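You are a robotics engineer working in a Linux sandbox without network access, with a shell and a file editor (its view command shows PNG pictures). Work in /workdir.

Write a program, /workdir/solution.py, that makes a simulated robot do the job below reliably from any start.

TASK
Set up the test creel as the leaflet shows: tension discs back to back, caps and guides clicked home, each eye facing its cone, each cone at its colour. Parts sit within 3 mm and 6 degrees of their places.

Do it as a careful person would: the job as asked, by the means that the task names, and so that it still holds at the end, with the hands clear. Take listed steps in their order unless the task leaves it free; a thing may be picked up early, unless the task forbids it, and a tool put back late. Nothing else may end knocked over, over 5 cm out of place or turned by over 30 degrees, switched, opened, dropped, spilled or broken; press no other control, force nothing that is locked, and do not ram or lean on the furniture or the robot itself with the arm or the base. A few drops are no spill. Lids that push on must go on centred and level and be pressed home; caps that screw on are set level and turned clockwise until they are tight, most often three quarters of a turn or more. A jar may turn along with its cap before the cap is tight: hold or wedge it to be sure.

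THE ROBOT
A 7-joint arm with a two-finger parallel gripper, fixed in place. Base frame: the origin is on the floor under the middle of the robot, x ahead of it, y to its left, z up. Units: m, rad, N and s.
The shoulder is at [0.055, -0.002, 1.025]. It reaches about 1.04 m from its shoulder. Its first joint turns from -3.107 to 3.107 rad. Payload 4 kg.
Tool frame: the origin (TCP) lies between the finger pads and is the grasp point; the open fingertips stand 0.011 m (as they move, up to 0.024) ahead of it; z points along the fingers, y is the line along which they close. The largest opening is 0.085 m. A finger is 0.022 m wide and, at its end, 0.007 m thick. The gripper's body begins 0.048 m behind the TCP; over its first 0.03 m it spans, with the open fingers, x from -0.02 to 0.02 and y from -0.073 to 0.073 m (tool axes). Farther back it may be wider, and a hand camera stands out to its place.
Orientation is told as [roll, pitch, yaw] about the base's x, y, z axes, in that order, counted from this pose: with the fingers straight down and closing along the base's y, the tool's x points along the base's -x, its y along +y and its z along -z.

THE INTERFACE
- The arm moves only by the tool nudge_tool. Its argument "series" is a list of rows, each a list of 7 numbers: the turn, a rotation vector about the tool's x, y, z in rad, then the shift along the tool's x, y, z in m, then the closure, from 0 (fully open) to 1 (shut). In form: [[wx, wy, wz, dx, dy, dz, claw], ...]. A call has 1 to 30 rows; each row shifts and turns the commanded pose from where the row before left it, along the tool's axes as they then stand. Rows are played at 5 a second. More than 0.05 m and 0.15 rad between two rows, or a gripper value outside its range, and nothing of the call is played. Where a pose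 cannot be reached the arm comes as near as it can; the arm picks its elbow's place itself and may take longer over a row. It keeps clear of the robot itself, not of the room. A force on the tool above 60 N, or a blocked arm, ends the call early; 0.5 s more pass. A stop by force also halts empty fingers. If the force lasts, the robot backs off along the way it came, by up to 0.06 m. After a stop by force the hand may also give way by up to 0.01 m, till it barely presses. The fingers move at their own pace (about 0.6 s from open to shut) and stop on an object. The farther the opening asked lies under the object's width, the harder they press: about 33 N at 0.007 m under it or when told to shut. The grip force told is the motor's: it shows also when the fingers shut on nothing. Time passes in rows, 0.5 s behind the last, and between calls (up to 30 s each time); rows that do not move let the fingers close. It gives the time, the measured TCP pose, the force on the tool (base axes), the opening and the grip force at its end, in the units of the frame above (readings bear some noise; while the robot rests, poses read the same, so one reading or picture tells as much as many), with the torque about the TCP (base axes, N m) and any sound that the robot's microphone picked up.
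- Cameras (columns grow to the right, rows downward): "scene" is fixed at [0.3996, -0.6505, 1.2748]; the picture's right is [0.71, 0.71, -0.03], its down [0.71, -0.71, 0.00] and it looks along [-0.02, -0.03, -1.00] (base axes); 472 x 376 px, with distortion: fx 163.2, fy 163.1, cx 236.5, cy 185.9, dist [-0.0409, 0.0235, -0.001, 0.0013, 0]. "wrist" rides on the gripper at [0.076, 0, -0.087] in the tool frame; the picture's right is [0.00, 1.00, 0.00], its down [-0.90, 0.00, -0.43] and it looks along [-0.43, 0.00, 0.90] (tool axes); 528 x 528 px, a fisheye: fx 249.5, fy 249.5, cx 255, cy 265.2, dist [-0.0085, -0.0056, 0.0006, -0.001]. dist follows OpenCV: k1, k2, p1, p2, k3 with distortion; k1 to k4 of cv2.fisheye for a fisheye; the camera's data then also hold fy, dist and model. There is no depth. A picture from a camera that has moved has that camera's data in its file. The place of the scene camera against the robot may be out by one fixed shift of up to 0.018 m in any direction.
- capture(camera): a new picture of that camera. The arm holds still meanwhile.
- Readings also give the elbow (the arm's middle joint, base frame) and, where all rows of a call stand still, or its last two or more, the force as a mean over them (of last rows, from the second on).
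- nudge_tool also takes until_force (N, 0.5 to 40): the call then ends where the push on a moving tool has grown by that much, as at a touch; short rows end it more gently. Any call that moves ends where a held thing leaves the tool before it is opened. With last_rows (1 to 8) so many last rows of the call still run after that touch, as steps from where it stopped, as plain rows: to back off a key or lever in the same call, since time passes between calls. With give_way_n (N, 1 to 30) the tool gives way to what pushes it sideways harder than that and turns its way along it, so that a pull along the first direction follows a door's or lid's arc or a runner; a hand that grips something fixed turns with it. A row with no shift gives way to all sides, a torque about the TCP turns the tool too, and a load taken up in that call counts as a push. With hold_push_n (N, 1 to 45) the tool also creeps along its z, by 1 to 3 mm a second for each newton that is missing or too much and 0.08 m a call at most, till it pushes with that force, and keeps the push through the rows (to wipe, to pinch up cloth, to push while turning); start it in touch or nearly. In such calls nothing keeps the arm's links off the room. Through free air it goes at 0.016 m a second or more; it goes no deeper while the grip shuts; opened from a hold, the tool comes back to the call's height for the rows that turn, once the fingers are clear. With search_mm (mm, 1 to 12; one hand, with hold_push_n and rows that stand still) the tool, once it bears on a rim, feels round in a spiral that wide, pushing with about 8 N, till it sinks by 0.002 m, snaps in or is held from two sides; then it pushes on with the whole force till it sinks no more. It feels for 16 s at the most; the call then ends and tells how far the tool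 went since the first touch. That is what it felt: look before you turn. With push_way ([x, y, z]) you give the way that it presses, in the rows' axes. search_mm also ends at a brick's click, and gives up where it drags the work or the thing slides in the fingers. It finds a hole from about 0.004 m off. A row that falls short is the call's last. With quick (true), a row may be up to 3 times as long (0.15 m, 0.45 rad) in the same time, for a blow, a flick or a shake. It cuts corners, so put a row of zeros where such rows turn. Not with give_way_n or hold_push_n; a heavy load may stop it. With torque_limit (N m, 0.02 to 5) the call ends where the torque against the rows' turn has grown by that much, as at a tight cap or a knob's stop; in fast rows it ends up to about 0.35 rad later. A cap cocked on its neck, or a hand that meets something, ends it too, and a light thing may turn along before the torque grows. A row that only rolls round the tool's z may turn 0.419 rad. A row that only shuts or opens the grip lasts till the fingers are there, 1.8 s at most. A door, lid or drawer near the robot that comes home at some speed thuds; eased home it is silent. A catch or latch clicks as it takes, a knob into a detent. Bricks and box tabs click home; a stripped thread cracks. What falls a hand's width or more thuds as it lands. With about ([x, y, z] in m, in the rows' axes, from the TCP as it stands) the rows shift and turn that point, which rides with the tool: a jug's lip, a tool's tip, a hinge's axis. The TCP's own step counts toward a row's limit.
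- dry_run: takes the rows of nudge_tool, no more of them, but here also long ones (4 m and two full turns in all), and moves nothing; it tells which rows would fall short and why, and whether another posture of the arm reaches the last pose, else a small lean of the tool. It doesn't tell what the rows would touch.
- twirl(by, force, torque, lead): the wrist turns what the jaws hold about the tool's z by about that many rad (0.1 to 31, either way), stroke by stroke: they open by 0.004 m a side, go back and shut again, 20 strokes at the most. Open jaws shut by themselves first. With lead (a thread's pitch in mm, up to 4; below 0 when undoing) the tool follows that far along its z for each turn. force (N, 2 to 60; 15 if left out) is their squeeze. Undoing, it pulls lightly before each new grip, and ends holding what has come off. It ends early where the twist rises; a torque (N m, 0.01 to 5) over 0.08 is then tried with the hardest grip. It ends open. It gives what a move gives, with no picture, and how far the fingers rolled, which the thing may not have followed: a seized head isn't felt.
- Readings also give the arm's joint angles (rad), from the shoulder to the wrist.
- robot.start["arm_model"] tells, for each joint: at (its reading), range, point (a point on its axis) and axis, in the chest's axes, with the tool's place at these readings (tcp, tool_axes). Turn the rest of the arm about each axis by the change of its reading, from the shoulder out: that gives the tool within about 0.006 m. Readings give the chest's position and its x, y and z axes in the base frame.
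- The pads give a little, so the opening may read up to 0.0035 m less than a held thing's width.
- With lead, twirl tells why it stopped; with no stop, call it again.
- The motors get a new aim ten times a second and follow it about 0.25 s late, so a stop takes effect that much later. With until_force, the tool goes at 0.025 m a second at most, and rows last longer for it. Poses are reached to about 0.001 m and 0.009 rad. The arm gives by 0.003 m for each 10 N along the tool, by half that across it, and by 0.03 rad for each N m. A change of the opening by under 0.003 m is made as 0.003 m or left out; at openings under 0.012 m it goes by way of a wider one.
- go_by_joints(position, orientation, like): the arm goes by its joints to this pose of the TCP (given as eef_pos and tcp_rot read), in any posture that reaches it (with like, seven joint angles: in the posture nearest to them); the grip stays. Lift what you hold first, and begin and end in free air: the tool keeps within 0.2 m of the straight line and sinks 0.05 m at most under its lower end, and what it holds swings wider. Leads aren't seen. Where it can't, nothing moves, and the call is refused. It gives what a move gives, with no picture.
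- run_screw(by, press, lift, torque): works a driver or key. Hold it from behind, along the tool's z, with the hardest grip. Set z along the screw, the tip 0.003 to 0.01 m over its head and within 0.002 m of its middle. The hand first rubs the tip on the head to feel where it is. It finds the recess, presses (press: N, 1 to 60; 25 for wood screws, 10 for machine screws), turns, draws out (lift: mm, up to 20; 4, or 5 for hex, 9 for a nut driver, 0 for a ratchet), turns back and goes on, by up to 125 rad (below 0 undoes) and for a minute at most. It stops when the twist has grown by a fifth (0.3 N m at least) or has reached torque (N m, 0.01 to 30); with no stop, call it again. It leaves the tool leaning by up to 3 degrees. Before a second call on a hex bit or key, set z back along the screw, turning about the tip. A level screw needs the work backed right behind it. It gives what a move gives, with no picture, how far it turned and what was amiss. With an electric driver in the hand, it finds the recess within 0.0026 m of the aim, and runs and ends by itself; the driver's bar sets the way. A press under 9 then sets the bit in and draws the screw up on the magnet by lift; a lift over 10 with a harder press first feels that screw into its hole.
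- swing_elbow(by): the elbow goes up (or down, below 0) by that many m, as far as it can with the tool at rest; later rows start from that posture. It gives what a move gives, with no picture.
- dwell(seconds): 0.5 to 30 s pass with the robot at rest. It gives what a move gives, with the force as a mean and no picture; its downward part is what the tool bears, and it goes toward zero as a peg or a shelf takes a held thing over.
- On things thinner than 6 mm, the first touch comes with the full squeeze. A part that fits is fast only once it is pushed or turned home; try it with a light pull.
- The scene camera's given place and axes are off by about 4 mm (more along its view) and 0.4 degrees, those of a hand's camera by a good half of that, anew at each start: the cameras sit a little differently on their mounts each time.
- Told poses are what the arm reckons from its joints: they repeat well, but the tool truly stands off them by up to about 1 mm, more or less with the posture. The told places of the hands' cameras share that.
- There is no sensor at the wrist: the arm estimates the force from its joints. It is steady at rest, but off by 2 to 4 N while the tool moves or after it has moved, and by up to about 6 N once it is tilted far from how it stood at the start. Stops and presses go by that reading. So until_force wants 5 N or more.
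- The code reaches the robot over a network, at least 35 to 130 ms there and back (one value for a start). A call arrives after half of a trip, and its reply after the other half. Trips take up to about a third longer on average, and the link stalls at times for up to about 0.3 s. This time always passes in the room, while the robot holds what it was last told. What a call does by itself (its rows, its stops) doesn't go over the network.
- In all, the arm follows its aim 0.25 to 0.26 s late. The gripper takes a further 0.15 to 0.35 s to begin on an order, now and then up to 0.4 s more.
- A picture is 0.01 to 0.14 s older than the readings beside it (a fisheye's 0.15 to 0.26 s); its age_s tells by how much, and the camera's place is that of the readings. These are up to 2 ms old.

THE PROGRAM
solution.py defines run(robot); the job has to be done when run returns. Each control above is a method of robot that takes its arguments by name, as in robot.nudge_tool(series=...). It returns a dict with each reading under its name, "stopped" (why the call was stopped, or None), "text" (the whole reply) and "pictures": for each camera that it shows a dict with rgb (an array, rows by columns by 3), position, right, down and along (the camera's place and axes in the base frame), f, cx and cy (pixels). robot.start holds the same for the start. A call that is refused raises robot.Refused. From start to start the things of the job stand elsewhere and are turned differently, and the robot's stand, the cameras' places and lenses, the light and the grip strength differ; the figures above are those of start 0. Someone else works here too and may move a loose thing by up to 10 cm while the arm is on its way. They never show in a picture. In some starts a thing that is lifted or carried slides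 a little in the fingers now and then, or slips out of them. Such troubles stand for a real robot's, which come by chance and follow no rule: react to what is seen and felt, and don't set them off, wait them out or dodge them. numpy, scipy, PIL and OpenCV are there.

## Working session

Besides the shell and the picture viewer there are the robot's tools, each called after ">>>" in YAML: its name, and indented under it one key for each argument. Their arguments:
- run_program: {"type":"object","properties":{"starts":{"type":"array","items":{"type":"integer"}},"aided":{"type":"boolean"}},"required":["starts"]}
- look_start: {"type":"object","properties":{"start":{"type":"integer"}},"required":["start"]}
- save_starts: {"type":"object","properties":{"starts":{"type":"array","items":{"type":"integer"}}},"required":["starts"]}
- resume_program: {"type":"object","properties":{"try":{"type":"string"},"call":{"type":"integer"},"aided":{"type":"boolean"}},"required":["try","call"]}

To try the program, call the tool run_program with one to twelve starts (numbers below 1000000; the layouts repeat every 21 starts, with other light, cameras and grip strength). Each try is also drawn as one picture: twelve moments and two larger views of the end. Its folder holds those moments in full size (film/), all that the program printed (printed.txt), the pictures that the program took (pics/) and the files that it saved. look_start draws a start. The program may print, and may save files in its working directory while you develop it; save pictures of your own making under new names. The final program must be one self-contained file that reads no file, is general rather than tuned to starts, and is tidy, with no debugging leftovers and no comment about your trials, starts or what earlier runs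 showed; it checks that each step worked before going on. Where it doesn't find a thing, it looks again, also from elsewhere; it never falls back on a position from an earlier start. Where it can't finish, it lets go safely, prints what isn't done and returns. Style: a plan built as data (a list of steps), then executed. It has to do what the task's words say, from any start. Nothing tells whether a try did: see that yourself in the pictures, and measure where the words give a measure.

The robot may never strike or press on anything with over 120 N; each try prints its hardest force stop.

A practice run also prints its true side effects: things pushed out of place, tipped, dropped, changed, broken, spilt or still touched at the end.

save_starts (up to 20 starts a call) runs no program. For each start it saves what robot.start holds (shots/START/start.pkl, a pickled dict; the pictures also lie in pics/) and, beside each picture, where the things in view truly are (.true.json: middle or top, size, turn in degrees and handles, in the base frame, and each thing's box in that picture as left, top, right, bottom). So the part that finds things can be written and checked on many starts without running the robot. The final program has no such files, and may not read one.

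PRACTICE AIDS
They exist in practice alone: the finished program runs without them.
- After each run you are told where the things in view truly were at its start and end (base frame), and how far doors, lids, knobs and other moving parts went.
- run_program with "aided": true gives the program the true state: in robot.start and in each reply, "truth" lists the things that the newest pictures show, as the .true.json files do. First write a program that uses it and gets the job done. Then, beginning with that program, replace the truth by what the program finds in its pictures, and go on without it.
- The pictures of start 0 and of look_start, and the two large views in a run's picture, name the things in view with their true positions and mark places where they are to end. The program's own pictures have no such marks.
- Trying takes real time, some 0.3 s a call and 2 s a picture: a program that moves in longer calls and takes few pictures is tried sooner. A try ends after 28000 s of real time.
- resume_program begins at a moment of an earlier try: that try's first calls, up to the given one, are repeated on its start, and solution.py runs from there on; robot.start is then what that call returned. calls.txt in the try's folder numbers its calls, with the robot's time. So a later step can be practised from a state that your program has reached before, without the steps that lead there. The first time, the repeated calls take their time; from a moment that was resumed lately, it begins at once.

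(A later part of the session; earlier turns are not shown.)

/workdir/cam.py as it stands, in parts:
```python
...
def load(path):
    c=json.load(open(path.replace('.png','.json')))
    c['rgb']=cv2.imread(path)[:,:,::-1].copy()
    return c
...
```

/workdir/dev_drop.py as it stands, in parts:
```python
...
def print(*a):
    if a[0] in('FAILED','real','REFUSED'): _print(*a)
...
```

```bash
cd /workdir; cat src/g_arm.py src/h_plan.py src/h_route.py
```

```text
# ---------------------------------------------------------------------------------------------------- the arm

class Arm:
    """Moves the tool between holds and keeps the latest readings."""

    def __init__(self, robot):
        self.robot = robot
        self.reply = robot.start
        self.sounds = []
        self.claw = 0.0
        self.load = None                    # the part in the fingers, posed in the tool frame
        self.mount = np.zeros(6)
        self.gains = white_balance(robot.start["pictures"]["wrist"]["rgb"])
        self.shoulder = np.add(robot.start["chest position"], robot.start["arm_model"]["point"][1])
        self.offsets = []                   # between the told places of the tool and of its camera
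        self.first_view = self._view(robot.start["pictures"]["wrist"])
        self.aim = self.pose                # the commanded pose, from which the next row counts
        self.hold = Hold(self.aim.p, self.aim.yaw)

    @property
    def pose(self):
        """The tool's pose, in step with the camera's."""
        offset, told = np.mean(self.offsets[-8:], axis=0), self._told()
        return Pose(told.p + offset[:3], turn(offset[3:]) @ told.R)

    def _told(self):
        rotation = Rotation.from_euler("xyz", self.reply["tcp_rot"]).as_matrix() @ np.diag([-1.0, 1.0, -1.0])
        return Pose(np.array(self.reply["eef_pos"]), rotation)

    @property
    def opening(self):
        return self.reply["width"]

    @property
    def asked_opening(self):
        return FULL_OPENING * (1 - self.claw)

    @property
    def force(self):
        return np.array(self.reply["ft_force"])

    def heading(self, point):
        return np.arctan2(point[1] - self.shoulder[1], point[0] - self.shoulder[0])

    def at(self, heading, radius, z):
        return np.r_[(self.shoulder + radius * spin(heading)[:, 0])[:2], z]

    def twist(self, hold):
        """How far the last joint is from its middle, where the camera points away from the robot."""
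        return wrap(hold.yaw - self.heading(hold.p))

    def reaches(self, hold):
        """Whether the wrist gets there, and need not bend too far, with the elbow more or less up."""
        pose = hold.pose
        wrist = pose([0, 0, -WRIST_LENGTH]) - self.shoulder
        stretch, along = np.linalg.norm(wrist), unit(wrist)
        if not 0.28 < stretch < WRIST_REACH or abs(self.twist(hold)) > WRIST_TWIST:
            return False
        cosine = (stretch ** 2 + FOREARM ** 2 - UPPER_ARM ** 2) / (2 * stretch * FOREARM)
        up, aside = unit(UP - along[2] * along), unit(np.cross(UP, along))
        swivel = np.array([[-0.6], [0.0], [0.6]])
        forearms = cosine * along - np.sqrt(1 - cosine ** 2) * (np.cos(swivel) * up + np.sin(swivel) * aside)
        return (forearms @ pose.R[:, 2]).max() > np.cos(WRIST_BEND)

    def _take(self, reply):
        self.reply = reply
        if reply.get("heard"):
            self.sounds += str(reply["heard"]).split(", ")
        return reply["stopped"]

    def unfold(self, hold):
        """Goes to a hold in free air by the joints, into the posture with the elbow up."""
        like = [-self.heading(hold.p), 0.6, 0.0, 1.2, 0.0, 1.3, self.twist(hold)]
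        angles = Rotation.from_matrix(hold.pose.R @ np.diag([-1.0, 1.0, -1.0])).as_euler("xyz")
        try:
            stopped = self._take(self.robot.go_by_joints(position=hold.p.tolist(), orientation=angles.tolist(),
                                                         like=[float(angle) for angle in like]))
        except self.robot.Refused:
            return self.move(hold)
        self.aim = self.pose if stopped else hold.pose
        self.hold = Hold(self.aim.p, self.aim.yaw) if stopped else hold
        return stopped

    def unwound(self, here, goal):
        """The goal, its yaw counted on from here the way round that keeps the last joint off its limits."""
        swing = wrap(self.heading(goal.p) - self.heading(here.p)) + self.twist(goal) - self.twist(here)
        return replace(goal, yaw=here.yaw + swing)

    def path(self, start, holds, pace):
        """Holds one row apart, easing in and out of each leg."""
        path = [start]
        for goal in holds:
            here, goal = path[-1], self.unwound(path[-1], goal)
            rows = max(np.linalg.norm(goal.p - here.p) / pace,
                       np.hypot(goal.yaw - here.yaw, goal.tilt - here.tilt) / 0.14)
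            if rows > 1e-3:
                ramp = [0.3, 0.7] if pace > 0.01 and rows > 0.5 else []
                steps = np.cumsum(ramp + [1] * int(np.ceil(rows - 2 * sum(ramp))) + ramp[::-1])
                path += [here.toward(goal, share) for share in steps / steps[-1]]
        return path[1:] or path

    def move(self, *holds, pace=0.04, rest=0, trim=True, **options):
        """Moves through the holds, `pace` metres a row, and stays `rest` rows. Returns why it stopped, or None."""
        path = self.path(self.hold, holds, pace)
        path += path[-1:] * rest
        for first in range(0, len(path), 30):
            leg, rows, before = path[first:first + 30], [], self.hold
            for hold in leg:
                step = self.aim.inverse() @ hold.pose
                rows.append(np.r_[turn_vector(step.R), step.p, self.claw].round(7).tolist())
                self.hold, self.aim = hold, hold.pose
            stopped = self._take(self.robot.nudge_tool(series=rows, **options))
            if stopped:
                self._settle_on([before] + leg)
            self._check_load(stopped)
            if stopped:
                return stopped
        if trim and not options:
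            self._trim(0.5)
        return None

    def _check_load(self, stopped):
        if self.load and ("left the tool" in (stopped or "") or self.opening < NOTHING_HELD):
            self.wait(2)
            if self.opening < NOTHING_HELD:
                place, self.load = self.pose(self.load.middle), None
                raise Lost("the part slipped out of the fingers", place)

    def wait(self, seconds):
        self._take(self.robot.dwell(seconds=seconds))

    def _settle_on(self, leg):
        """After a stop, the commanded pose is where the tool got to."""
        pose = self.pose
        shares = np.linspace(0, 1, 6)
        nearest = min((a.toward(b, share) for a, b in zip(leg, leg[1:]) for share in shares),
                      key=lambda hold: np.linalg.norm(hold.p - pose.p) + 0.2 * np.linalg.norm(hold.pose.R - pose.R))
        self.hold, self.aim = replace(nearest, p=pose.p), pose

    def relax(self):
        """Takes the load off the tool by asking for the pose that it is in."""
        self.move(replace(self.hold, p=self.pose.p), pace=0.01, trim=False)

    def feel_in(self):
        """Pushes down lightly and feels round for the way in."""
        self.move(rest=3, hold_push_n=8, search_mm=5, push_way=(-UP @ self.aim.R).tolist())
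        self.hold, self.aim = replace(self.hold, p=self.pose.p), self.pose

    def _trim(self, share):
        """Books a share of the tool's miss in free air, so that the next move makes up for it."""
        shift = self.pose.p - self.aim.p
        twist = turn_vector(self.pose.R @ self.aim.R.T)
        if np.linalg.norm(shift) < 0.008 and np.linalg.norm(twist) < 0.04:
            self.aim = Pose(self.aim.p + share * shift, turn(0.5 * share * twist) @ self.aim.R)

    def set_opening(self, opening):
        """The fingers go to this opening with the next move."""
        self.claw = float(np.clip(1 - opening / FULL_OPENING, 0, 1))

    def grip(self, opening):
        self.set_opening(opening)
        self._take(self.robot.nudge_tool(series=[[0.0] * 6 + [self.claw]]))

    def _view(self, picture):
        view, told = View(picture, self.gains, self.opening, self.mount), self._told()
        self.offsets.append(np.r_[view.tool.p - told.p, turn_vector(view.tool.R @ told.R.T)])
        return view

    def look(self, balance=False):
        picture = self.robot.capture(camera="wrist")["pictures"]["wrist"]
        if balance:
            self.gains = white_balance(picture["rgb"])
        return self._view(picture)


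# ---------------------------------------------------------------------------------------------------- the plan

@dataclass(frozen=True, eq=False)
class Step:
    """One part goes down on a post or peg, or into a socket."""
    name: str
    kind: Kind
    column: float
    row: float
    entry: float                # height over the creel where the part's lower end meets its post, peg or socket
    seat: float                 # and where that end comes to rest
    inverted: bool = False
    clicks: bool = False


def make_plan(colour_columns):
    """The steps in the leaflet's order."""
    def each(name, *place, **options):
        return [Step(f"{side} {name}", place[0], column, *place[1:], **options)
                for side, column in zip(("left", "middle", "right"), COLUMNS)]

    lower = each("lower disc", DISC, POST_ROW, POST_TOP, 0.0085, inverted=True)
    upper = each("upper disc", DISC, POST_ROW, POST_TOP, 0.0175)
    return [lower[0], upper[0], *lower[1:], *upper[1:],
            *each("weight", WEIGHT, POST_ROW, POST_TOP, 0.019),
            *each("cap", CAP, POST_ROW, POST_TOP, 0.050, clicks=True),
            *each("guide", GUIDE, SOCKET_ROW, SOCKET_TOP, 0.002, clicks=True),
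            *(Step(kind.name, kind, colour_columns[colour], PEG_ROW, PEG_TOP, 0.0) for colour, kind in CONES.items())]


# ---------------------------------------------------------------------------------------------------- the bench

STOCK = {**{kind: 1 for kind in CONES.values()}, WEIGHT: 3, CAP: 3, GUIDE: 3, DISC: 6}
BENCH_HALF = (0.62, 0.42)       # how far from the creel things are looked for
CREEL_PINS = {POST_ROW: Kind("post", "grey", ((9, 0), (9, 16), (3.5, 16), (3.5, 58))),
              SOCKET_ROW: Kind("socket", "grey", ((9, 0), (9, 14))),
              PEG_ROW: Kind("peg", "grey", ((5.5, 0), (5.5, 65)))}


class Bench:
    """What is known to stand where."""

    def __init__(self, board, views):
        self.board, self.top = board, board.shifted(-BOARD_THICKNESS * UP)
        self.loose, self.seated = [], {}
        self.trodden = []                   # places where parts have lain, and so known to be on the bench
        self.at_first = [Overhead(view, self.top) for view in views]
        self.map_clutter(self.at_first)
        self.pins = board([[x, y, 0] for x in COLUMNS for y in CREEL_PINS])
        rim = rectangle(np.zeros(3), BOARD_HALF, 3 * MM)[:, :3]
        face = Grid(Pose(0 * UP), BOARD_HALF, 7 * MM).points.reshape(-1, 3)
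        pins = [pin.surface + [x, y, 0] for y, pin in CREEL_PINS.items() for x in COLUMNS]
        self.creel = board(np.vstack([rim, rim - 7 * MM * UP, face, *pins]))

    def seat(self, step):
        """The middle of the seated part's lower end, with the creel's axes."""
        return self.board @ Pose(np.array([step.column, step.row, step.seat]))

    def parts(self):
        return [*self.loose, *self.seated.values()]

    def lacks(self, kind):
        return STOCK[kind] - sum(part.kind is kind for part in self.parts())

    def off_creel(self, points):
        """How far points lie outside the creel's edge."""
        return (np.abs(self.board.local(points)[..., :2]) - BOARD_HALF).max(-1)

    def floors(self, point):
        """The levels on which a part near this point may lie."""
        off = self.off_creel(point)
        return [self.top.p[2]] * int(off > -0.015) + [self.board.p[2]] * int(off < 0.015)

    def vacant(self, points):
        """Which points are clear of the creel's pins and of all known parts."""
        taken = [(pin, 0.011) for pin in self.pins] + [(part.middle, part.kind.radius + 4 * MM) for part in self.parts()]
        return np.all([across(points, middle) > radius for middle, radius in taken], axis=0)

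    def map_clutter(self, overheads):
        """Maps whatever stands about, other than the creel and the known parts."""
        points = standing_points(overheads, self.top)
        self.standing = points[self.off_creel(points) > 4 * MM]
        grid = Grid(self.top.shifted(RACK_SEAT * UP), BENCH_HALF, 4 * MM)
        wooden = agreement(overheads, grid, lambda top: colour_mask(top.rgb, "wood")) > 0.5
        self.rack = grid.points[ndimage.binary_opening(wooden, iterations=2)]
        self._explain(self.parts())

    def _explain(self, parts):
        for part in parts:
            self.standing = self.standing[cKDTree(part.surface).query(self.standing)[0] > 0.018]
        self.heights = Heights(self.standing, self.top)
        self.clutter = np.vstack([self.heights.columns(), self.rack])

    def admit(self, part):
        self.loose.append(part)
        self.trodden.append(part.middle)
        self._explain([part])

    def check_stock(self, overheads):
        """Strikes off the loose parts that these pictures should show, but don't."""
        for part in list(self.loose):
            views = [view for view in clear_views(overheads, part.middle, part.middle[2] + 0.08, self.heights)
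                     if across(view.position, part.middle) < 0.2]
            if len(views) >= 3:
                seen = fit_part(views, part.kind, [part.pose], 3 * MM)
                if seen.score < 0.5 * part.score:
                    note('gone', part.kind.name, part.middle * 1e3, part.score, seen.score) #dev
                    self.loose.remove(part)

    def upright(self, kind, overheads, area, half):
        """What looks like parts of this kind as they are laid out, the likeliest first."""
        found = find_upright(overheads, kind, area, half, self.heights, lambda spot: self.off_creel(spot) > 0 and self.vacant(spot))
        return sorted(found, key=lambda part: -part.score)

    def bare_spots(self, radius, without):
        """Places amid where parts have lain, with nothing within the radius; those midway along the bench come first."""
        outline = cv2.convexHull(np.float32([*self.trodden, *self.creel])[:, :2].copy())
        taken = cKDTree(self.obstacles(self.top.p, np.inf, without)[:, :2])
        spots = [spot for spot in Grid(self.top, BENCH_HALF, 0.04).points.reshape(-1, 3)
                 if cv2.pointPolygonTest(outline, tuple(spot[:2]), True) > 0.01 and taken.query(spot[:2])[0] > radius]
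        return sorted(spots, key=lambda spot: abs(self.board.local(spot)[1] - 0.03) - taken.query(spot[:2])[0])

    def obstacles(self, near, within, without=None):
        points = np.vstack([self.clutter, self.creel, *(part.surface for part in self.parts() if part is not without)])
        return points[across(points, near) < within]

    def skyline(self, level):
        """The points that matter to a hand that stays above this level, and the margin to keep from each."""
        groups = [(self.heights.tops(), 0.022), (self.creel, 0.007), *((part.surface, 0.007) for part in self.seated.values()),
                  *((part.surface, 0.008 + part.kind.height / 10) for part in self.loose)]
        table = np.vstack([np.c_[points, np.full(len(points), margin)] for points, margin in groups])
        table = table[table[:, 2] + table[:, 3] > level]
        return table[:, :3], table[:, 3]


# ---------------------------------------------------------------------------------------------------- grasps

PLAYS = (0.012, 0.008, 0.005)   # the open fingers are this much wider than the part, as room allows

# For each kind: how high over its lower end the fingertips come when it stands, the point of its axis that they
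# take when it lies, and its width there.
GRIPS = {DISC: [(0.0015, 0.0045, 0.034)], WEIGHT: [(0.004, 0.0085, 0.022)], CAP: [(0.002, 0.008, 0.018)],
         GUIDE: [(0.022, 0.031, 0.022)],
         **{kind: [(0.068, 0.072, 0.0355), (0.0935, 0.105, 0.021)] for kind in CONES.values()}}


@dataclass(frozen=True, eq=False)
class Grasp:
    """The point `anchor` up a part's axis lies at `pad` in the tool frame. With the part upright, the hand has `tilt`."""
    anchor: float
    pad: tuple
    width: float
    tilt: float

    def hold(self, frame, yaw):
        """The hold on a part whose lower end and axis are the frame's origin and z."""
        lean = np.arctan2(frame.R[:, 2] @ spin(yaw)[:, 0], frame.R[2, 2])
        hold = Hold(frame(self.anchor * UP), yaw, wrap(self.tilt - lean))
        return replace(hold, p=hold.pose(np.negative(self.pad)))


def grasp_options(kind, frame, floor, yaws):
    """Ways to take a part across its axis: a penalty, the grasp, and those yaws of the hand that fit it."""
    axis = frame.R[:, 2]
    lean, way = np.arccos(np.clip(axis[2], -1, 1)), np.arctan2(axis[1], axis[0])
    if kind is GUIDE:
        yaws = frame.yaw + np.array([-0.5, 0.5]) * np.pi
    yaws = [yaw for yaw in yaws if abs(axis @ spin(yaw)[:, 1]) < 0.12] or [way]
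    for rank, (bite, anchor, width) in enumerate(GRIPS[kind]):
        for tilt in sorted(np.arange(-0.8, 1.1, 0.08), key=abs):
            sin, cos, tip = np.sin(tilt), np.cos(tilt), tip_ahead(width)
            if abs(axis[2]) > 0.98:
                edge = bite + FINGER_HALF_WIDTH * (1 - abs(sin)) * abs(sin)
                yield 2 * rank, Grasp(edge if axis[2] > 0 else kind.height - edge, (-FINGER_HALF_WIDTH * sin, 0, tip),
                                      width, tilt if axis[2] > 0 else wrap(tilt + np.pi)), yaws
            elif kind is not GUIDE or abs(frame.R[2, 0]) < 0.5:
                corner = 0.5 * FINGER_HALF_WIDTH * sin
                room = (frame(anchor * UP)[2] - floor - MM - (FINGER_HALF_WIDTH - abs(corner)) * abs(sin)) / cos
                for depth, side in product({min(room, 0.012), min(room, 0.005)} if room > 0 else (), (1, -1)):
                    grasp = Grasp(anchor, (-corner, 0, tip - depth), width, wrap(tilt + side * lean))
                    yield 2 * rank + 150 * (0.012 - depth), grasp, [way + (side < 0) * np.pi]


# ---------------------------------------------------------------------------------------------------- routes

class Router:
    """Finds a short way that stays near a level, and takes the hand and its load round or over what is in the way."""

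    def __init__(self, arm, bench, level):
        self.arm, self.level = arm, level
        self.opening = max(arm.opening, arm.asked_opening)
        self.points, self.margins = bench.skyline(level)
        self.legs = {}

    def least_heights(self, hold):
        """How low the TCP may be in this hold for the level's sake, and for the sake of what stands about."""
        near = across(self.points, hold.p) < 0.15 + 0.35 * abs(np.sin(hold.tilt))
        points, margins = self.points[near], self.margins[near]
        low, lift = min(hold.lows(self.opening)), hold.lift_over(self.opening, points, margins)
        if self.arm.load:
            surface, middle = hold.pose(self.arm.load.surface), hold.pose(self.arm.load.middle)
            under = across(points, middle) < across(surface, middle).max() + margins
            lift = (points[under, 2] + margins[under] - surface[:, 2].min()).max(initial=lift)
            low = surface[:, 2].min(initial=low)
        return hold.p[2] + self.level - low, hold.p[2] + lift

    def leg(self, a, b):
        """The cost of going level from one hold to another, and both ends at the height that this needs."""
        if (a, b) not in self.legs:
            usual, safe = np.max([self.least_heights(hold) for hold in (a, *self.arm.path(a, [b], 0.015))], axis=0)
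            usual = max(usual, min(a.p[2], b.p[2]))
            ends = [hold.at_height(max(usual, safe)) for hold in (a, b)]
            cost = (across(a.p, b.p) + 0.03) * (1 + max(0.0, safe - usual) / 0.02)
            self.legs[a, b] = cost + 10 * sum(not self.arm.reaches(end) for end in ends), ends
        return self.legs[a, b]

    def route(self, start, goal):
        load, goal = self.arm.load, self.arm.unwound(start, goal)
        aside, low = unit(np.cross(UP, goal.p - start.p)), min(start.p[2], goal.p[2])
        detours = [start.toward(goal, share).shifted(offset * aside).at_height(low)
                   for share in (0.1, 0.4, 0.7) for offset in (0, 0.07, -0.07, 0.16, -0.16)]
        approaches = [goal.shifted((load.kind.radius + 0.026) * spin(goal.yaw + way)[:, 0]).at_height(low)
                      for way in np.radians(np.arange(0, 360, 45)) if load]
        routes = [[start, *filter(None, vias), goal] for vias in product([None, *detours], [None, *approaches])]
        least, best = np.inf, None
        for route in routes:
            pairs = list(zip(route, route[1:]))
            if sum(self.legs.get((a, b), [across(a.p, b.p) + 0.03])[0] for a, b in pairs) < least:
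                costs, legs = zip(*(self.leg(a, b) for a, b in pairs))
                if sum(costs) < least:
                    least, best = sum(costs), [end for ends in legs for end in ends]
        return [*best, goal]
```

```bash
cd /workdir; cat src/i_choose.py; cat dev_rec.py dev_drop.py dv.py sm.py ed.py
```

```text
# ---------------------------------------------------------------------------------------------------- choosing holds

CLEAR_HEIGHT = 0.135            # over the bench: clear of a cone on its peg
TOLERABLE = 10                  # awkwardness


class Choice(NamedTuple):
    """How to move a part: from the hold `pick` to the hold `end`, which is on its seat if `direct`."""
    cost: float
    part: Part = None
    width: float = None
    direct: bool = True
    pick: Hold = None
    end: Hold = None
    early: float = 0.0          # the fingers let go this far above the end


class Chooser:
    """Chooses the part for a step and the way to handle it."""

    def __init__(self, arm, bench, step):
        self.arm, self.bench, self.step = arm, bench, step

    def best(self, moves):
        """Parts that lie on the creel come first. One that is awkward to work on as it lies is moved aside first,
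        though less readily the more moves the step has taken already."""
        parts = [part for part in self.bench.loose if part.kind is self.step.kind]
        for group in ([part for part in parts if self.bench.off_creel(part.middle) < 0], parts):
            choices = []
            for handling in (self.to_seat, self.tip_over, self.move_aside):
                choices.append(min([Choice(np.inf), *map(handling, group)], key=first))
                if choices[-1].cost < TOLERABLE + 1.5 * moves:
                    return choices[-1]
            for choice in reversed(choices):
                if choice.cost < np.inf:
                    return choice
        raise Lost(f"no {self.step.kind.name} is to be had")

    def frames(self, part):
        """The part's poses with z the way that is to be up."""
        both = [part.pose, flipped(part.kind, part.pose)]
        return both if part.kind is WEIGHT else [both[self.step.inverted]]

    def yaws(self, point):
        return self.arm.heading(point) + np.radians(np.arange(-150, 151, 10))

    def awkwardness(self, hold, width, points):
        """What speaks against working in this hold; infinite if it is out of reach or the hand would hit something."""
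        arm = self.arm
        clear_of_bench = hold.lows(width)[1] - self.bench.top.p[2]
        if clear_of_bench < 0.005 or not (arm.reaches(hold) and arm.reaches(hold.shifted(CLEAR_HEIGHT * UP))):
            return np.inf
        fingers, body = np.min([hold.gaps(opening, points) for opening in (width, width + min(PLAYS))], axis=0)
        if fingers < 0.001 or body < 0.004:
            return np.inf
        return (3 * abs(hold.tilt) + 0.3 * abs(arm.twist(hold)) + 0.1 * arm.twist(hold) ** 4
                + 5 * (1 - min(fingers / 0.011, 1)) ** 2 + 5 * (1 - min(body / 0.027, clear_of_bench / 0.015, 1)) ** 2)

    def easiest(self, holds, width, points):
        """The least awkward of these holds, after its awkwardness."""
        return min(((self.awkwardness(hold, width, points), hold) for hold in holds), key=first)

    def cheapest(self, part, suits, ending):
        """The cheapest choice among the grasps that suit; `ending(grasp)` gives the cost of the rest, and the rest."""
        best, points = Choice(np.inf), self.bench.obstacles(part.middle, 0.35, without=part)
        for frame in self.frames(part):
            for penalty, grasp, yaws in grasp_options(part.kind, frame, part.surface[:, 2].min(), self.yaws(frame.p)):
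                holds = [grasp.hold(frame, yaw) for yaw in yaws]
                if suits(grasp) and penalty + 3 * abs(holds[0].tilt) < best.cost:
                    cost, pick = self.easiest(holds, grasp.width, points)
                    if penalty + cost < best.cost:
                        more, direct, *end = ending(grasp)
                        best = min(best, Choice(penalty + cost + more, part, grasp.width, direct, pick, *end), key=first)
        return best

    def to_seat(self, part):
        step, seat = self.step, self.bench.seat(self.step)
        yaws = seat.yaw + np.array([-0.5, 0.5]) * np.pi if step.kind is GUIDE else self.yaws(seat.p)
        points = self.bench.obstacles(seat.p, 0.35, without=part)
        own = across(points, seat.p) < DISC.radius + MM

        def ending(grasp):
            stack = points[own & (across(points, seat.p) > grasp.width / 2 - MM), 2].max(initial=0)
            early = max(0.0, stack + MM - grasp.hold(seat, 0).lows(grasp.width)[0])
            for rise in np.arange(early, step.entry - step.seat - 0.005, 0.012):
                holds = [grasp.hold(seat.shifted(rise * UP), yaw) for yaw in yaws]
                cost, hold = self.easiest(holds, grasp.width, points[~own])
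                if cost < np.inf:
                    return cost + 50 * rise, True, hold.shifted(-rise * UP), rise
            return np.inf, True

        return self.cheapest(part, lambda grasp: -0.85 < grasp.tilt < 1.4, ending)

    def tip_over(self, part):
        """Lays a part that is upside down on its side; a disc is leant so far that it falls right over."""
        spots = self.bench.bare_spots(part.kind.radius + 0.03, part)[:12]

        def ending(grasp):
            lean, options = np.copysign(1.1 if part.kind is DISC else np.pi / 2, grasp.tilt), [(np.inf, False)]
            for rank, spot in enumerate(spots):
                holds = [grasp.hold(resting(part.kind, spin(yaw) @ turn([0, lean, 0]), spot), yaw)
                         for yaw in self.yaws(spot)[::3]]
                rise = max(0.0, spot[2] + 0.008 - holds[0].lows(grasp.width)[1])
                cost, hold = self.easiest([hold.shifted(rise * UP) for hold in holds], grasp.width,
                                          self.bench.obstacles(spot, 0.35, without=part))
                options.append((cost + 0.1 * rank + 300 * rise, False, hold.shifted(-rise * UP), rise))
            return min(options, key=first)

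        upside_down = all(frame.R[2, 2] < -0.7 for frame in self.frames(part))
        return self.cheapest(part, lambda grasp: upside_down and abs(grasp.tilt) < 2.6, ending)

    def move_aside(self, part):
        """Takes a part from above to where there is room, and turns it so that the hand can lean over its top."""
        axis, local = self.frames(part)[0].R[:, 2], part.surface - part.middle
        way = np.arctan2(axis[1], axis[0])
        on_edge = part.kind is GUIDE and abs(part.pose.R[2, 0]) > 0.5
        quarters = (1, 3) if on_edge else (0, 1, 2, 3) if abs(axis[2]) < 0.3 else (0, 2)
        yaws = self.yaws(part.middle) if part.level else way + np.multiply(quarters, np.pi / 2)
        points, picks, ends = self.bench.obstacles(part.middle, 0.35, without=part), [], [(np.inf, None)]
        for yaw, tilt in product(yaws, (0, 0.3, -0.3, 0.6)):
            x, y, _ = (local @ spin(yaw)).T
            width = np.ptp(y[np.abs(x) < FINGER_HALF_WIDTH])
            if width < FULL_OPENING - max(PLAYS):
                tips = Hold(part.middle + max(local[:, 2].min() + 1.5 * MM + 0.01 * abs(tilt), -0.012) * UP, yaw, tilt)
                hold = replace(tips, p=tips.pose(-tip_ahead(width) * UP))
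                picks.append((self.awkwardness(hold, width, points), width, hold))
        cost, width, pick = min(picks, key=first)
        for rank, spot in enumerate(self.bench.bare_spots(part.kind.height / 2 + 0.03, part)[:20]):
            points = self.bench.obstacles(spot, 0.35, without=part)
            for yaw in self.arm.heading(spot) + np.array([1.3, -1.3, 2, -2]):
                place = spot - local[:, 2].min() * UP + spin(yaw - way) @ (pick.p - part.middle)
                end = Hold(place, pick.yaw + yaw - way, pick.tilt + 0.7 * on_edge)
                ahead = min(self.awkwardness(Hold(spot + 0.03 * UP, yaw, -0.72), width, points), 20)
                ends.append((self.awkwardness(end, width, points) + ahead + 0.1 * rank, end))
        more, end = min(ends, key=first)
        return Choice(cost + more, part, width, False, pick, end)



import pickle as _pk, time as _tm
_N=[]; _K=[]; _L=[]
def _fmt(a):
    if isinstance(a,(np.ndarray,list,tuple)): return '['+' '.join(_fmt(x) if not isinstance(a,np.ndarray) else '%.1f'%x for x in a)+']'
    return '%.2f'%a if isinstance(a,(float,np.floating)) else str(a)
def note(*a): _N.append('%d '%(len(_L)-1)+' '.join(map(_fmt,a)))
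def _plain(x):
    if isinstance(x,Pose): return (x.p,x.R)
    if isinstance(x,Part): return (x.kind.name,x.pose.p,x.pose.R,x.score)
    if isinstance(x,list): return [_plain(y) for y in x]
    return x
def keep(tag,**k): _K.append((tag,len(_L)-1,{a:_plain(b) for a,b in k.items()}))
class _Rec:
    def __init__(s,robot):
        s._r=robot; s.start=robot.start; s.Refused=robot.Refused; s.log=_L; _L.append(('start',{},s._strip(robot.start)))
    def _strip(s,r):
        r=dict(r); r['pictures']={k:{a:b for a,b in v.items() if a!='rgb'} for k,v in r.get('pictures',{}).items()}; return r
    def __getattr__(s,n):
        def f(**kw):
            try: r=getattr(s._r,n)(**kw)
            except s.Refused as e:
                s.log.append((n,kw,{'refused':str(e)})); print('REFUSED',n,e); raise
            s.log.append((n,kw,s._strip(r)))
            if r.get('heard') and r['heard']!='snap': note('HEARD',r['heard'])
            return r
        return f
_run=run
def run(robot):
    rec=_Rec(robot); t=_tm.time()
    try: _run(rec)
    finally:
        _pk.dump(rec.log,open('log.pkl','wb')); _pk.dump(_K,open('keep.pkl','wb')); open('notes.txt','w').write('\n'.join(_N)+'\n'); print('real',round(_tm.time()-t),'cpu',round(_tm.process_time()))

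# ---- practice only: let go of parts on the way, to rehearse the recovery
_D=dict(armed=False,rng=None)
def _wrap_drop(robot):
    _D['rng']=rng=np.random.default_rng(int(robot.start['pictures']['wrist']['rgb'][::7,::7].sum()))
    class W:
        start=robot.start; Refused=robot.Refused
        def __getattr__(s,n): return getattr(robot,n)
        def nudge_tool(s,series,**kw):
            if _D['armed'] and series[0][6]==1 and len(series)>9 and not kw:
                _D['armed']=False
                k=int(rng.integers(3,len(series)+2)); rows=[list(r) for r in series[:k+1]]+[[0.]*6+[1.]]*(k>=len(series))
                c=float(1-(_L[-1][2]['width']+.02)/.085); rows[-1]=rows[-1][:6]+[c]
                robot.nudge_tool(series=rows[:30]) if len(rows)<=30 else robot.nudge_tool(series=rows[:29]+[rows[29][:6]+[c]])
                robot.nudge_tool(series=[[0.]*6+[c]]*2)
                r=dict(robot.nudge_tool(series=[[0.]*6+[1.]])); note('DROP',k,len(series),r['width'])
                r['stopped']='the held thing left the tool'; return r
            return robot.nudge_tool(series=series,**kw)
    return W()
def run(robot):
    scout = Scout(Arm(_wrap_drop(robot)))
    plan = make_plan(scout.survey())
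    fitter = Fitter(scout)
    for step in plan:
        _D['armed']=_D['rng'].random()<DROP.get(step.kind.name.split()[-1],0)
        try:
            fitter.carry_out(step)
        except Trouble as trouble:
            print('FAILED', step.name, trouble); note('FAILED')
            STOCK[step.kind]=sum(p.kind is step.kind for p in scout.bench.parts())
_print=print
def print(*a):
    if a[0] in('FAILED','real','REFUSED'): _print(*a)
DROP=dict(disc=.6,weight=.7,cap=.7,guide=.7,cone=.7)
ATTEMPTS=6
import pickle,glob,json,os,cv2,numpy as np,time
from lib import *
import cam
def replay(folder):
    """list of (call index, View) of a run"""
    log=pickle.load(open(folder+'/log.pkl','rb'))
    files=sorted(glob.glob(folder+'/pics/*_wrist.png'),key=lambda f:int(os.path.basename(f).split('_')[0]))
    out=[];k=0;gains=None;last=None
    for i,(n,kw,r) in enumerate(log):
        if 'eef_pos' in r: last=r
        if 'wrist' in r.get('pictures',{}):
            p=dict(r['pictures']['wrist']); p['rgb']=cv2.imread(files[k])[:,:,::-1].copy(); k+=1
            if k<=2: gains=white_balance(p['rgb'])
            R=Rotation.from_euler("xyz", last["tcp_rot"]).as_matrix() @ np.diag([-1.0, 1.0, -1.0])
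            v=View(p,gains,last['width']); v.picture=p; v.call=i; v.file=files[k-1]
            out.append(v)
    return log,out
def truth(start):
    T={}
    for f in glob.glob(f'shots/{start}/pics/*.true.json'):
        j=json.load(open(f))
        for t in (j if isinstance(j,list) else j.get('things',j)):
            T[(t['name'],)+tuple(np.round(t['centre'],3))]=t
    return list(T.values())
def surveyed(folder):
    log,vs=replay(folder)
    c=folder+'/cal.pkl'
    if os.path.exists(c): p,R,m=pickle.load(open(c,'rb')); B=Pose(p,R)
    else:
        z=.754
        b=recognise_board(vs[1],board_candidates(vs[1:2],z)[0])
        B,m=b,np.zeros(6)
        for n in (3,4,5): B,m,su=calibrate(vs[1:n],B,m,(9,5,2.5))
        B,m,su=calibrate([v for v in vs[1:31] if np.linalg.norm(v.position-B.p)<.38],B,m,(3,2,1.5)); print(folder,B.p.round(4),np.degrees(B.yaw).round(2),(m*1e3).round(1),round(su,2))
        pickle.dump((B.p,B.R,m),open(c,'wb'))
    for v in vs: v.remount(m)
    return B,vs
def u8(a): return np.clip(a,0,255).astype(np.uint8)
def draw(v,kind,pose,half=60,z=4,col=(0,255,0),text=None,dots=True):
    c=v.project(pose(kind.height/2*UP)); 
    M=np.array([[z,0,z*(half-c[0])],[0,z,z*(half-c[1])]],float)
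    im=cv2.warpAffine(u8(v.raw*v.gains),M,(int(2*half*z),int(2*half*z)),flags=cv2.INTER_CUBIC)
    e=kind.outline(v,pose); P=pose(e[:,:3]); P=P[v.sees(P)]
    if dots:
      for q in v.project(P)@M[:,:2].T+M[:,2]: cv2.circle(im,(int(round(q[0])),int(round(q[1]))),1 if z>2.5 else 0,col,-1)
    if text: cv2.putText(im,text,(2,12),0,.4,(255,0,255),1)
    return im
KINDS={k.name:k for k in GRIPS}
def part(t): return Part(KINDS[t[0]],Pose(t[1],t[2]),t[3])
def loadrun(folder):
    log,vs=replay(folder); K=pickle.load(open(folder+'/keep.pkl','rb'))
    S=K[0][2]
    for v in vs: v.remount(S['mount'])
    return log,{v.call:v for v in vs},K,Pose(*S['board'])
def near_truth(log,i,p,name=''):
    T=[t for t in log[i][2].get('truth',[]) if name in t['name']] if not isinstance(log[i][2].get('truth'),dict) else [t for t in log[i][2]['truth']['things'] if name in t['name']]
    return min(T,key=lambda t:np.linalg.norm(t['centre']-p),default=None)
np.set_printoptions(precision=1,suppress=True,linewidth=200)
"""compact story of each step with trouble"""
import pickle,glob,sys,re,numpy as np
def things(r):
    t=r.get('truth',[]); return t['things'] if isinstance(t,dict) else t
SH={'slipped':'slip','no longer':'NOTTHERE','met something':'MET','did not close':'NOGRIP','not to be seen':'UNSEEN','did not stay':'NOSTAY','get there':'NOREACH','go on':'NOGO','to be had':'NONE','click':'NOCLICK','face its':'YAW'}
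only=[a[2:] for a in sys.argv[1:] if a.startswith('k=')]
for f in sorted(sum([glob.glob(a+'/log.pkl') for a in sys.argv[1:]],[])):
    f=f[:-8]; log=pickle.load(open(f+'/log.pkl','rb')); K=pickle.load(open(f+'/keep.pkl','rb')); p,R=K[0][2]['board']; print('#',f); cur=[]; bad=False
    def flush():
        if bad and (not only or any(o in cur[0] for o in only)): print(re.sub(r'( \d+NOREACH)( \d+NOREACH)+',r'\1..',' '.join(cur)))
    for l in open(f+'/notes.txt'):
        w=l.replace('[',' ').replace(']',' ').split()
        if len(w)<2 or not w[0].isdigit(): continue
        i=int(w[0])
        if w[1]=='board' and w[-1]!='18': print('only',w[-1])
        if w[1]=='==': flush(); cur=[' '.join(w[2:])+':']; bad=False
        if w[1]=='DROP': cur.append('D')
        if w[1]=='TROUBLE': bad=True; cur.append(w[0]+next((v for k,v in SH.items() if k in l),l[8:70]))
        if w[1]=='inspect':
            bad=True; m=np.array(w[-5:-2],float)/1e3; T=[t for j in range(i-9,i+1) for t in things(log[j][2]) if w[3] in t['name']]; t=min(T,key=lambda t:np.linalg.norm(t['centre']-m),default=None); b=(m-p)@R*1e3
            cur.append('%d(%d,%d,%d %s° %s|%s)'%(i,*b,w[-2],w[-1][1:],'e%.0f %s°'%(np.linalg.norm(t['centre']-m)*1e3,t.get('tilt')) if t else '?'))
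        if w[1]=='choice' and (bad or float(w[3])>8): bad=True; cur.append('%s%.0f[%.1f/%.1f]'%('S' if w[2]=='True' else 'M',float(w[3]),float(w[5]),float(w[6])))
        if w[1]=='SEARCH': bad=True; cur.append('feel%.0f'%np.hypot(float(w[2]),float(w[3])))
        if w[1]=='gone': cur.append('gone-'+w[3])
        if w[1]=='seated' and bad: cur.append('seat%s%s'%(w[6][1:],'*'*(w[7]!='1')))
        if w[1]=='FAILED': cur.append('FAILED')
    flush()
def sub(f,a,b):
    s=open('/workdir/src/'+f).read(); assert a in s,(f,a); open('/workdir/src/'+f,'w').write(s.replace(a,b))
def cut(f,a,b,new):
    """replace from a up to (not including) b; b None = end"""
    s=open('/workdir/src/'+f).read(); i=s.index(a); j=len(s) if b is None else s.index(b,i+1); open('/workdir/src/'+f,'w').write(s[:i]+new+s[j:])
```

```bash
cd /workdir; cat src/j_work.py
```

```text
# ---------------------------------------------------------------------------------------------------- looking

SURE_SCORE = 0.42               # a likeness from afar that needs no closer look
LEAST_SCORE = 0.3


def travel(arm, bench, goal, height=CLEAR_HEIGHT):
    """Goes to a hold by a free way, at least this high over the bench. A load is first eased off its place."""
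    start = arm.hold.shifted(0.02 * UP) if arm.load else arm.hold
    route = Router(arm, bench, bench.top.p[2] + height).route(start, goal)
    stopped = (arm.load and arm.move(start, pace=0.008)) or arm.move(*route, pace=0.03 if arm.load else 0.04, rest=2)
    if stopped or np.linalg.norm(arm.pose.p - goal.p) > 0.008:
        raise Trouble(stopped or "the arm does not get there")


class Scout:
    """Takes the hand camera about, and keeps the knowledge of the bench up to date."""

    def __init__(self, arm):
        self.arm, self.bench = arm, None

    def look_from(self, hold, balance=False):
        self.arm.move(hold, rest=2)
        return self.arm.look(balance)

    def find_creel(self):
        """Returns the creel's pose and the pictures of it on which the hand camera was calibrated."""
        arm, level = self.arm, USUAL_BENCH_HEIGHT + BOARD_THICKNESS
        scene = arm.robot.start["pictures"]["scene"]
        leads = [pose.p for pose in board_candidates([View(scene, white_balance(scene["rgb"])), arm.first_view], level)]
        ahead = arm.heading(arm.hold.p)
        leads += [arm.at(ahead + swing, 0.55, level) for swing in (0, 0.6, -0.6, 1.2, -1.2)]
        for lead in leads:
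            heading = arm.heading(lead)
            eye = arm.at(heading, np.clip(across(lead, arm.shoulder) - 0.03, 0.4, 0.68), level + 0.33)
            arm.unfold(Hold(eye, heading).with_camera_at(eye))
            views = [self.look_from(arm.hold, balance=True)]
            boards = (recognise_board(views[0], guess) for guess in board_candidates(views, level))
            board = next(filter(None, boards), None)
            if board:
                for row, twist, tilt in ((0.06, 0, 0.5), (0.02, -2, 0), (0.02, 2, 0)):
                    views.append(self.look_from(Hold(board([0, row, 0.13]), arm.heading(board.p) + twist, tilt)))
                    board, arm.mount, support = calibrate(views, board, arm.mount, (9, 5, 2.5, 1.5))
                if support > 0.6:
                    return board, views
                arm.mount = np.zeros(6)
        raise Trouble("the creel is nowhere to be seen")

    def sweep(self, board):
        """Pictures along two arcs over the bench: a low one for the parts, a high one for what stands behind."""
        arm, views = self.arm, []
        heading, distance = arm.heading(board.p), across(board.p, arm.shoulder)
        arm.set_opening(FULL_OPENING)
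        for swings, radius, height, twist, tilt in (
                (np.linspace(0.75, -0.8, 13), min(distance - 0.04, 0.58), 0.29, np.pi / 2, 0.0),
                (np.linspace(-0.75, 0.75, 13), distance + 0.04, 0.40, 0.0, 0.45)):
            for index, way in enumerate(heading + swings):
                eye = arm.at(way, radius + 0.018 * (-1) ** index, board.p[2] + height)
                views.append(self.look_from(Hold(eye, way + twist, tilt).with_camera_at(eye)))
        return views

    def survey(self):
        """Finds the creel and all parts. Returns the column of each colour."""
        board, close_views = self.find_creel()
        views = self.sweep(board)
        near = [view for view in views if np.linalg.norm(view.position - board.p) < 0.38]
        board, self.arm.mount, _ = calibrate(close_views + near, board, self.arm.mount, (3, 2, 1.5))
        for view in views:
            view.remount(self.arm.mount)
        self.bench = bench = Bench(board, views)
        doubtful = []
        for kind in STOCK:
            for part in bench.upright(kind, bench.at_first, bench.top, BENCH_HALF):
                if part.score < SURE_SCORE:
                    doubtful.append(part)
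                elif bench.lacks(kind) and bench.vacant(part.middle):
                    bench.admit(part)
        note('board', board.p * 1e3, np.degrees(board.yaw), self.arm.mount * 1e3, _, len(bench.loose)) #dev
        keep('survey', board=board, mount=self.arm.mount, loose=self.bench.loose, clutter=self.bench.clutter) #dev
        for kind in STOCK:
            self.follow(kind, [part.middle for part in doubtful if part.kind is kind][:bench.lacks(kind) + 2])
        return label_columns(close_views, board)

    def made_free(self, hold, height):
        """The hold, lifted clear of everything and drawn toward the robot as far as it takes to reach it."""
        router = Router(self.arm, self.bench, self.bench.top.p[2] + height)
        for inward in np.arange(0, 0.3, 0.02):
            free = hold.shifted(-inward * spin(self.arm.heading(hold.p))[:, 0])
            free = free.at_height(max(free.p[2], *router.least_heights(free)))
            if self.arm.reaches(free) and free.p[2] < hold.p[2] + 0.1:
                break
        return free

    def look_at(self, point, distance, height):
        """Pictures of a point from above and from four sides, with the hand at least this high over the bench."""
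        arm, bench, views = self.arm, self.bench, []
        arm.move(arm.hold.shifted(max(0.0, bench.top.p[2] + CLEAR_HEIGHT - min(arm.hold.lows(arm.opening))) * UP))
        arm.set_opening(FULL_OPENING)
        heading, radius = arm.heading(point), max(across(point, arm.shoulder), 0.4)
        for aside, out in ((0.45, 0), (0, -0.3), (0, 0.05), (0, 0.4), (-0.45, 0)):
            eye = arm.at(heading + aside * distance / radius, radius + out * distance, bench.top.p[2] + distance)
            hold = Hold(eye, heading, np.clip(3 * (across(eye, arm.shoulder) - 0.72), 0, 0.6)).with_camera_at(eye)
            travel(arm, bench, self.made_free(hold, height), height if views else CLEAR_HEIGHT)
            views.append(arm.look())
        return views

    def look_closely(self, kind, point):
        views = self.look_at(point, 0.17, min(kind.height + 0.05, CLEAR_HEIGHT))
        keep('close', kind=kind.name, point=point, loose=self.bench.loose, seated=list(self.bench.seated.values())) #dev
        return [view for view in views if view.sees(point[None])[0]] or views

    def follow(self, kind, leads):
        """Looks closely at these places while a part of this kind is lacking."""
        for lead in leads:
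            if self.bench.lacks(kind) and self.bench.vacant(lead):
                part = fit_anyhow(self.look_closely(kind, lead), kind, lead, self.bench.floors(lead))
                note('inspect', kind.name, lead * 1e3, part.middle * 1e3, int(np.degrees(np.arccos(part.pose.R[2, 2].clip(-1, 1)))), part.score) #dev
                keep('found', part=part) #dev
                if part.score > LEAST_SCORE and self.bench.vacant(part.middle):
                    self.bench.admit(replace(part, inspected=True))

    def take_stock(self, overheads, area, half):
        bench = self.bench
        bench.check_stock(overheads)
        for kind in filter(bench.lacks, STOCK):
            self.follow(kind, new_spots(bench.at_first, overheads, kind, area, half, bench.vacant)[:bench.lacks(kind) + 2])
            if bench.lacks(kind):
                self.follow(kind, [part.middle for part in bench.upright(kind, overheads, area, half) if part.score > 0.2][:3])

    def search_near(self, point):
        bench = self.bench
        overheads = [Overhead(view, bench.top) for view in self.look_at(point, 0.25, CLEAR_HEIGHT)]
        keep('around', point=point, loose=bench.loose, seated=list(bench.seated.values())) #dev
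        self.take_stock(overheads, Pose(np.r_[point[:2], bench.top.p[2]], bench.top.R), (0.22, 0.22))

    def search_everywhere(self):
        bench = self.bench
        travel(self.arm, bench, Hold(bench.board.p + 0.2 * UP, self.arm.heading(bench.board.p)))
        overheads = [Overhead(view, bench.top) for view in self.sweep(bench.board)]
        keep('swept', loose=bench.loose, seated=list(bench.seated.values())) #dev
        bench.map_clutter(overheads)
        self.take_stock(overheads, bench.top, BENCH_HALF)

    def on_seat(self, step, views):
        """The part that fits best on the step's seat."""
        seat = self.bench.seat(step)
        turns = np.radians(np.arange(-75, 91, 15)) if step.kind is GUIDE and len(views) > 1 else [0]
        poses = [nudged(flipped(step.kind, seat) if step.inverted else seat, [0, 0, 0, yaw]) for yaw in turns]
        return fit_part(views, step.kind, poses, 2 * MM)


# ---------------------------------------------------------------------------------------------------- the work

CARRY_HEIGHT = 0.028            # a part that slips from this low over the bench does not bounce away
TOUCH = 7                       # N
GIVE = 0.7 * MM                 # of the arm, for each newton
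ATTEMPTS = 9


class Fitter:
    """Carries out the steps."""

    def __init__(self, scout):
        self.scout, self.arm, self.bench = scout, scout.arm, scout.bench

    def settle(self, hold):
        """Works the tool onto a hold in free air more closely than one move does."""
        for _ in range(3):
            self.arm.move(hold, pace=0.01, rest=1)
            if across(self.arm.pose.p, hold.p) < 0.45 * MM:
                break

    def lower(self, hold, pace=0.005, force=TOUCH):
        """Goes down to a hold, or till the hand meets something. Returns how far it stays above."""
        self.arm.move(hold, pace=pace, until_force=force)
        return self.arm.pose.p[2] - hold.p[2]

    def opening_for(self, hold, width, without=None):
        """How far the fingers can open round a part in this hold."""
        points = self.bench.obstacles(hold.p, 0.2, without)
        return width + next((play for play in PLAYS if min(hold.gaps(width + play, points)) > 0.9 * MM), min(PLAYS))

    def sight(self, part):
        """The part's pose as it shows from just above it."""
        view = self.arm.look()
        if part.kind is DISC and not part.inspected:
            seen = fit_disc([view], part.middle - DISC.height / 2 * UP, 4 * MM)
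        else:
            seen = fit_part([view], part.kind, [part.pose], 5 * MM)
        note('seen', part.middle * 1e3, part.score, (seen.middle - part.middle) * 1e3, seen.score, getattr(seen, 'info', '')) #dev
        keep('seen', part=seen) #dev
        if seen.score < 0.45 * part.score or seen.pose.R[:, 2] @ part.pose.R[:, 2] < 0:
            raise Lost(f"the {part.kind.name} no longer lies as it did", part.middle)
        return Pose(part.pose.p + seen.middle - part.middle, part.pose.R) if part.level and part.kind is not GUIDE else seen.pose

    def pick(self, choice):
        """Looks at the part from close by, and takes it."""
        arm, part, width = self.arm, choice.part, choice.width
        note('choice', choice.direct, choice.cost, 'tilt', choice.pick.tilt, choice.end.tilt, 'twist', arm.twist(choice.pick), arm.twist(choice.end), 'w', width * 1e3, 'early', choice.early * 1e3) #dev
        hover = (part.surface[:, 2].max() - choice.pick.lows(width)[0] + 0.012) * UP
        arm.set_opening(self.opening_for(choice.pick, width, part))
        travel(arm, self.bench, choice.pick.shifted(hover))
        self.bench.loose.remove(part)
        pose = self.sight(part)
        change = pose @ part.pose.inverse()
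        hold = Hold(change(choice.pick.p), choice.pick.yaw + change.yaw, choice.pick.tilt)
        self.settle(hold.shifted(hover))
        if self.lower(hold) > 0.003 and self.lower(hold, 0.002) > 0.003:
            raise Lost("the fingers met something on their way down", part.middle)
        arm.grip(0.0)
        note('grip', arm.opening * 1e3, arm.reply['finger_force'], hold.pose.local(arm.pose.p) * 1e3) #dev
        if abs(arm.opening - width + 0.001) > 0.004:
            arm.grip(max(width, arm.opening) + min(PLAYS))
            raise Lost("the fingers did not close on the part", part.middle)
        held = Part(part.kind, arm.pose.inverse() @ pose)
        arm.load = Part(part.kind, held.pose.shifted([0, -held.middle[1], 0]))
        return hold

    def carry(self, hold):
        travel(self.arm, self.bench, hold, CARRY_HEIGHT)

    def let_go(self, rise):
        """Opens the fingers and lifts them off."""
        arm = self.arm
        arm.load = None
        arm.grip(max(self.opening_for(arm.hold, arm.opening), arm.opening + PLAYS[1]))
        arm.move(arm.hold.shifted(rise * UP), pace=0.015, rest=2)

    def set_down(self, hold):
        """Puts the held part down, and looks how it has come to lie."""
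        kind, place = self.arm.load.kind, hold.pose(self.arm.load.middle)
        self.carry(hold.shifted(0.02 * UP))
        self.lower(hold, 0.003, 5)
        self.arm.relax()
        self.let_go(0.04)
        self.scout.follow(kind, [place])
        if self.bench.lacks(kind):
            raise Lost("the part did not stay where it was put", place)

    def press(self, forces, reach):
        """Presses down till something clicks, harder each time. Returns whether it did."""
        arm, start = self.arm, self.arm.hold
        for force in forces:
            if "snap" in arm.sounds or arm.pose.p[2] < start.p[2] - reach:
                break
            self.lower(start.shifted(-(reach + GIVE * force) * UP), 0.002, min(force, 40))
            if force > 40 and "snap" not in arm.sounds:
                self.lower(start.shifted(-(reach + GIVE * force) * UP), 0.001, force - 40)
            note('press', force, (arm.pose.p - start.p) * 1e3, arm.force, arm.sounds, bool(arm.reply['stopped'])) #dev
            arm.relax()
        return "snap" in arm.sounds

    def mount(self, step, choice):
        """Carries the held part to its place, threads it and lets go. Returns whether it clicked."""
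        arm, seat = self.arm, self.bench.seat(step)
        middle = seat(step.kind.height / 2 * UP)
        home = choice.end.shifted(middle - choice.end.pose(arm.load.middle))
        entry = step.entry - step.seat
        self.carry(home.shifted((entry + 0.008) * UP))
        self.settle(home.shifted((entry + 0.005) * UP))
        arm.sounds.clear()
        miss = self.lower(home.shifted(max(entry - 0.014, choice.early) * UP), 0.002)
        note('thread', across(arm.pose.p, home.p) * 1e3, miss * 1e3, arm.force) #dev
        if miss > 0.003:
            arm.feel_in()
            note('SEARCH', (arm.pose.p - home.p) * 1e3) #dev
            home = arm.hold.at_height(home.p[2])
        miss = self.lower(home.shifted(choice.early * UP))
        note('down', miss * 1e3, arm.force) #dev
        if miss + choice.early > entry - 0.003:
            raise Trouble("the part does not go on")
        clicked = step.clicks and self.press([25 if abs(home.tilt) < 0.5 else 12], 0.003)
        top = max(self.bench.board.p[2] + step.entry, middle[2] + step.kind.height / 2)
        self.let_go(top + 0.012 - arm.hold.lows(choice.width)[0])
        return clicked

    def press_home(self, step):
        """Presses a part that sits on its seat with the shut fingertips."""
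        arm, seat = self.arm, self.bench.seat(step)
        tips = Hold(seat((step.kind.height + tip_ahead(0)) * UP), seat.yaw - np.pi / 2)
        arm.set_opening(0.0)
        travel(arm, self.bench, tips.shifted(0.014 * UP), CARRY_HEIGHT)
        arm.sounds.clear()
        self.lower(tips.shifted(0.001 * UP), 0.002)
        clicked = self.press([25, 40, 52], 0.004)
        proud = arm.pose.p[2] - tips.p[2]
        arm.move(tips.shifted(0.018 * UP), pace=0.01)
        arm.grip(0.04)
        if not clicked and abs(proud) > 0.003:
            raise Trouble("the part does not click home")

    def confirm(self, step, views, clicked=False):
        """Books the step's part as seated if the pictures show it so, after pressing it home if need be."""
        seat, seen = self.bench.seat(step), self.scout.on_seat(step, views)
        note('seated', seat.local(seen.pose.p) * 1e3, np.degrees(wrap(seen.pose.yaw - seat.yaw)), seen.score, len(views), 't', self.arm.reply['time_s']) #dev
        keep('seated', part=seen) #dev
        if seen.score < (0.12 if step.kind is DISC and len(views) == 1 else 0.25):
            return False
        if step.kind is GUIDE and abs(wrap(seen.pose.yaw - seat.yaw)) > 0.07:
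            self.bench.admit(replace(seen, inspected=True))
            raise Trouble("the eye does not face its cone")
        self.bench.seated[step] = seen
        if step.clicks and not clicked:
            try:
                self.press_home(step)
            finally:
                del self.bench.seated[step]
            return self.confirm(step, [self.arm.look()], clicked=True)
        return True

    def attempt(self, step, moves):
        """Takes a part to its seat, or one move nearer to that."""
        choice = Chooser(self.arm, self.bench, step).best(moves)
        origin = self.pick(choice)
        if not choice.direct:
            return self.set_down(choice.end.shifted(choice.early * UP))
        try:
            clicked = self.mount(step, choice)
        finally:
            if self.arm.load:
                self.set_down(origin)
        if not self.confirm(step, [self.arm.look()], clicked):
            raise Lost("the part is not to be seen on its seat", self.bench.seat(step).p)

    def recover(self, step, place):
        """Looks for a lost part: on its seat, round the place where it was last, then all over the bench."""
        seat = self.bench.seat(step)
        if place is not None:
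            if across(place, seat.p) < 0.03 and self.confirm(step, self.scout.look_closely(step.kind, seat.p)):
                return
            self.scout.search_near(place)
        if place is None or self.bench.lacks(step.kind):
            self.scout.search_everywhere()

    def carry_out(self, step):
        note('==', step.name) #dev
        trouble = None
        for moves in range(ATTEMPTS):
            try:
                if isinstance(trouble, Lost):
                    self.recover(step, trouble.place)
                if step not in self.bench.seated:
                    self.attempt(step, moves)
                if step in self.bench.seated:
                    return
                trouble = None
            except Trouble as latest:
                trouble = latest
                print(f"{step.name}: {trouble}")
                note('TROUBLE', trouble) #dev
        raise trouble or Trouble("the part does not come to lie right")


def run(robot):
    scout = Scout(Arm(robot))
    plan = make_plan(scout.survey())
    fitter = Fitter(scout)
    for step in plan:
        try:
            fitter.carry_out(step)
        except Trouble as trouble:
            print('FAILED', step.name, trouble)
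            return
```

```bash
cd /workdir; ls runs | tail -20; for s in 10 11; do grep -n "get there" runs/013_start$s/notes.txt | head -2; done; cat > t16.py <<'E'
import pickle,sys,numpy as np
np.set_printoptions(precision=3,suppress=True,linewidth=200)
f=sys.argv[1]; a,b=int(sys.argv[2]),int(sys.argv[3])
log=pickle.load(open(f+'/log.pkl','rb'))
for i in range(a,b):
    n,kw,r=log[i]
    if 'eef_pos' in r: print(i,n,len(kw.get('series',[])),np.array(r['eef_pos']),np.array(r['tcp_rot']),np.array(r['joint angles']),r['stopped'],'|',r['text'][:int(sys.argv[4])].replace('\n',' ') if len(sys.argv)>4 else '')
    else: print(i,n,r.get('refused',''))
E
```

```text
008_start7
009_start0
009_start8
009_start9
010_start0
010_start8
010_start9
011_start1
011_start10
011_start2
011_start3
011_start4
011_start5
011_start6
011_start7
012_start7
013_start10
013_start11
013_start12
013_start6
218:1207 TROUBLE the arm does not get there
220:1208 TROUBLE the arm does not get there
101:650 TROUBLE the arm does not get there
103:651 TROUBLE the arm does not get there
```

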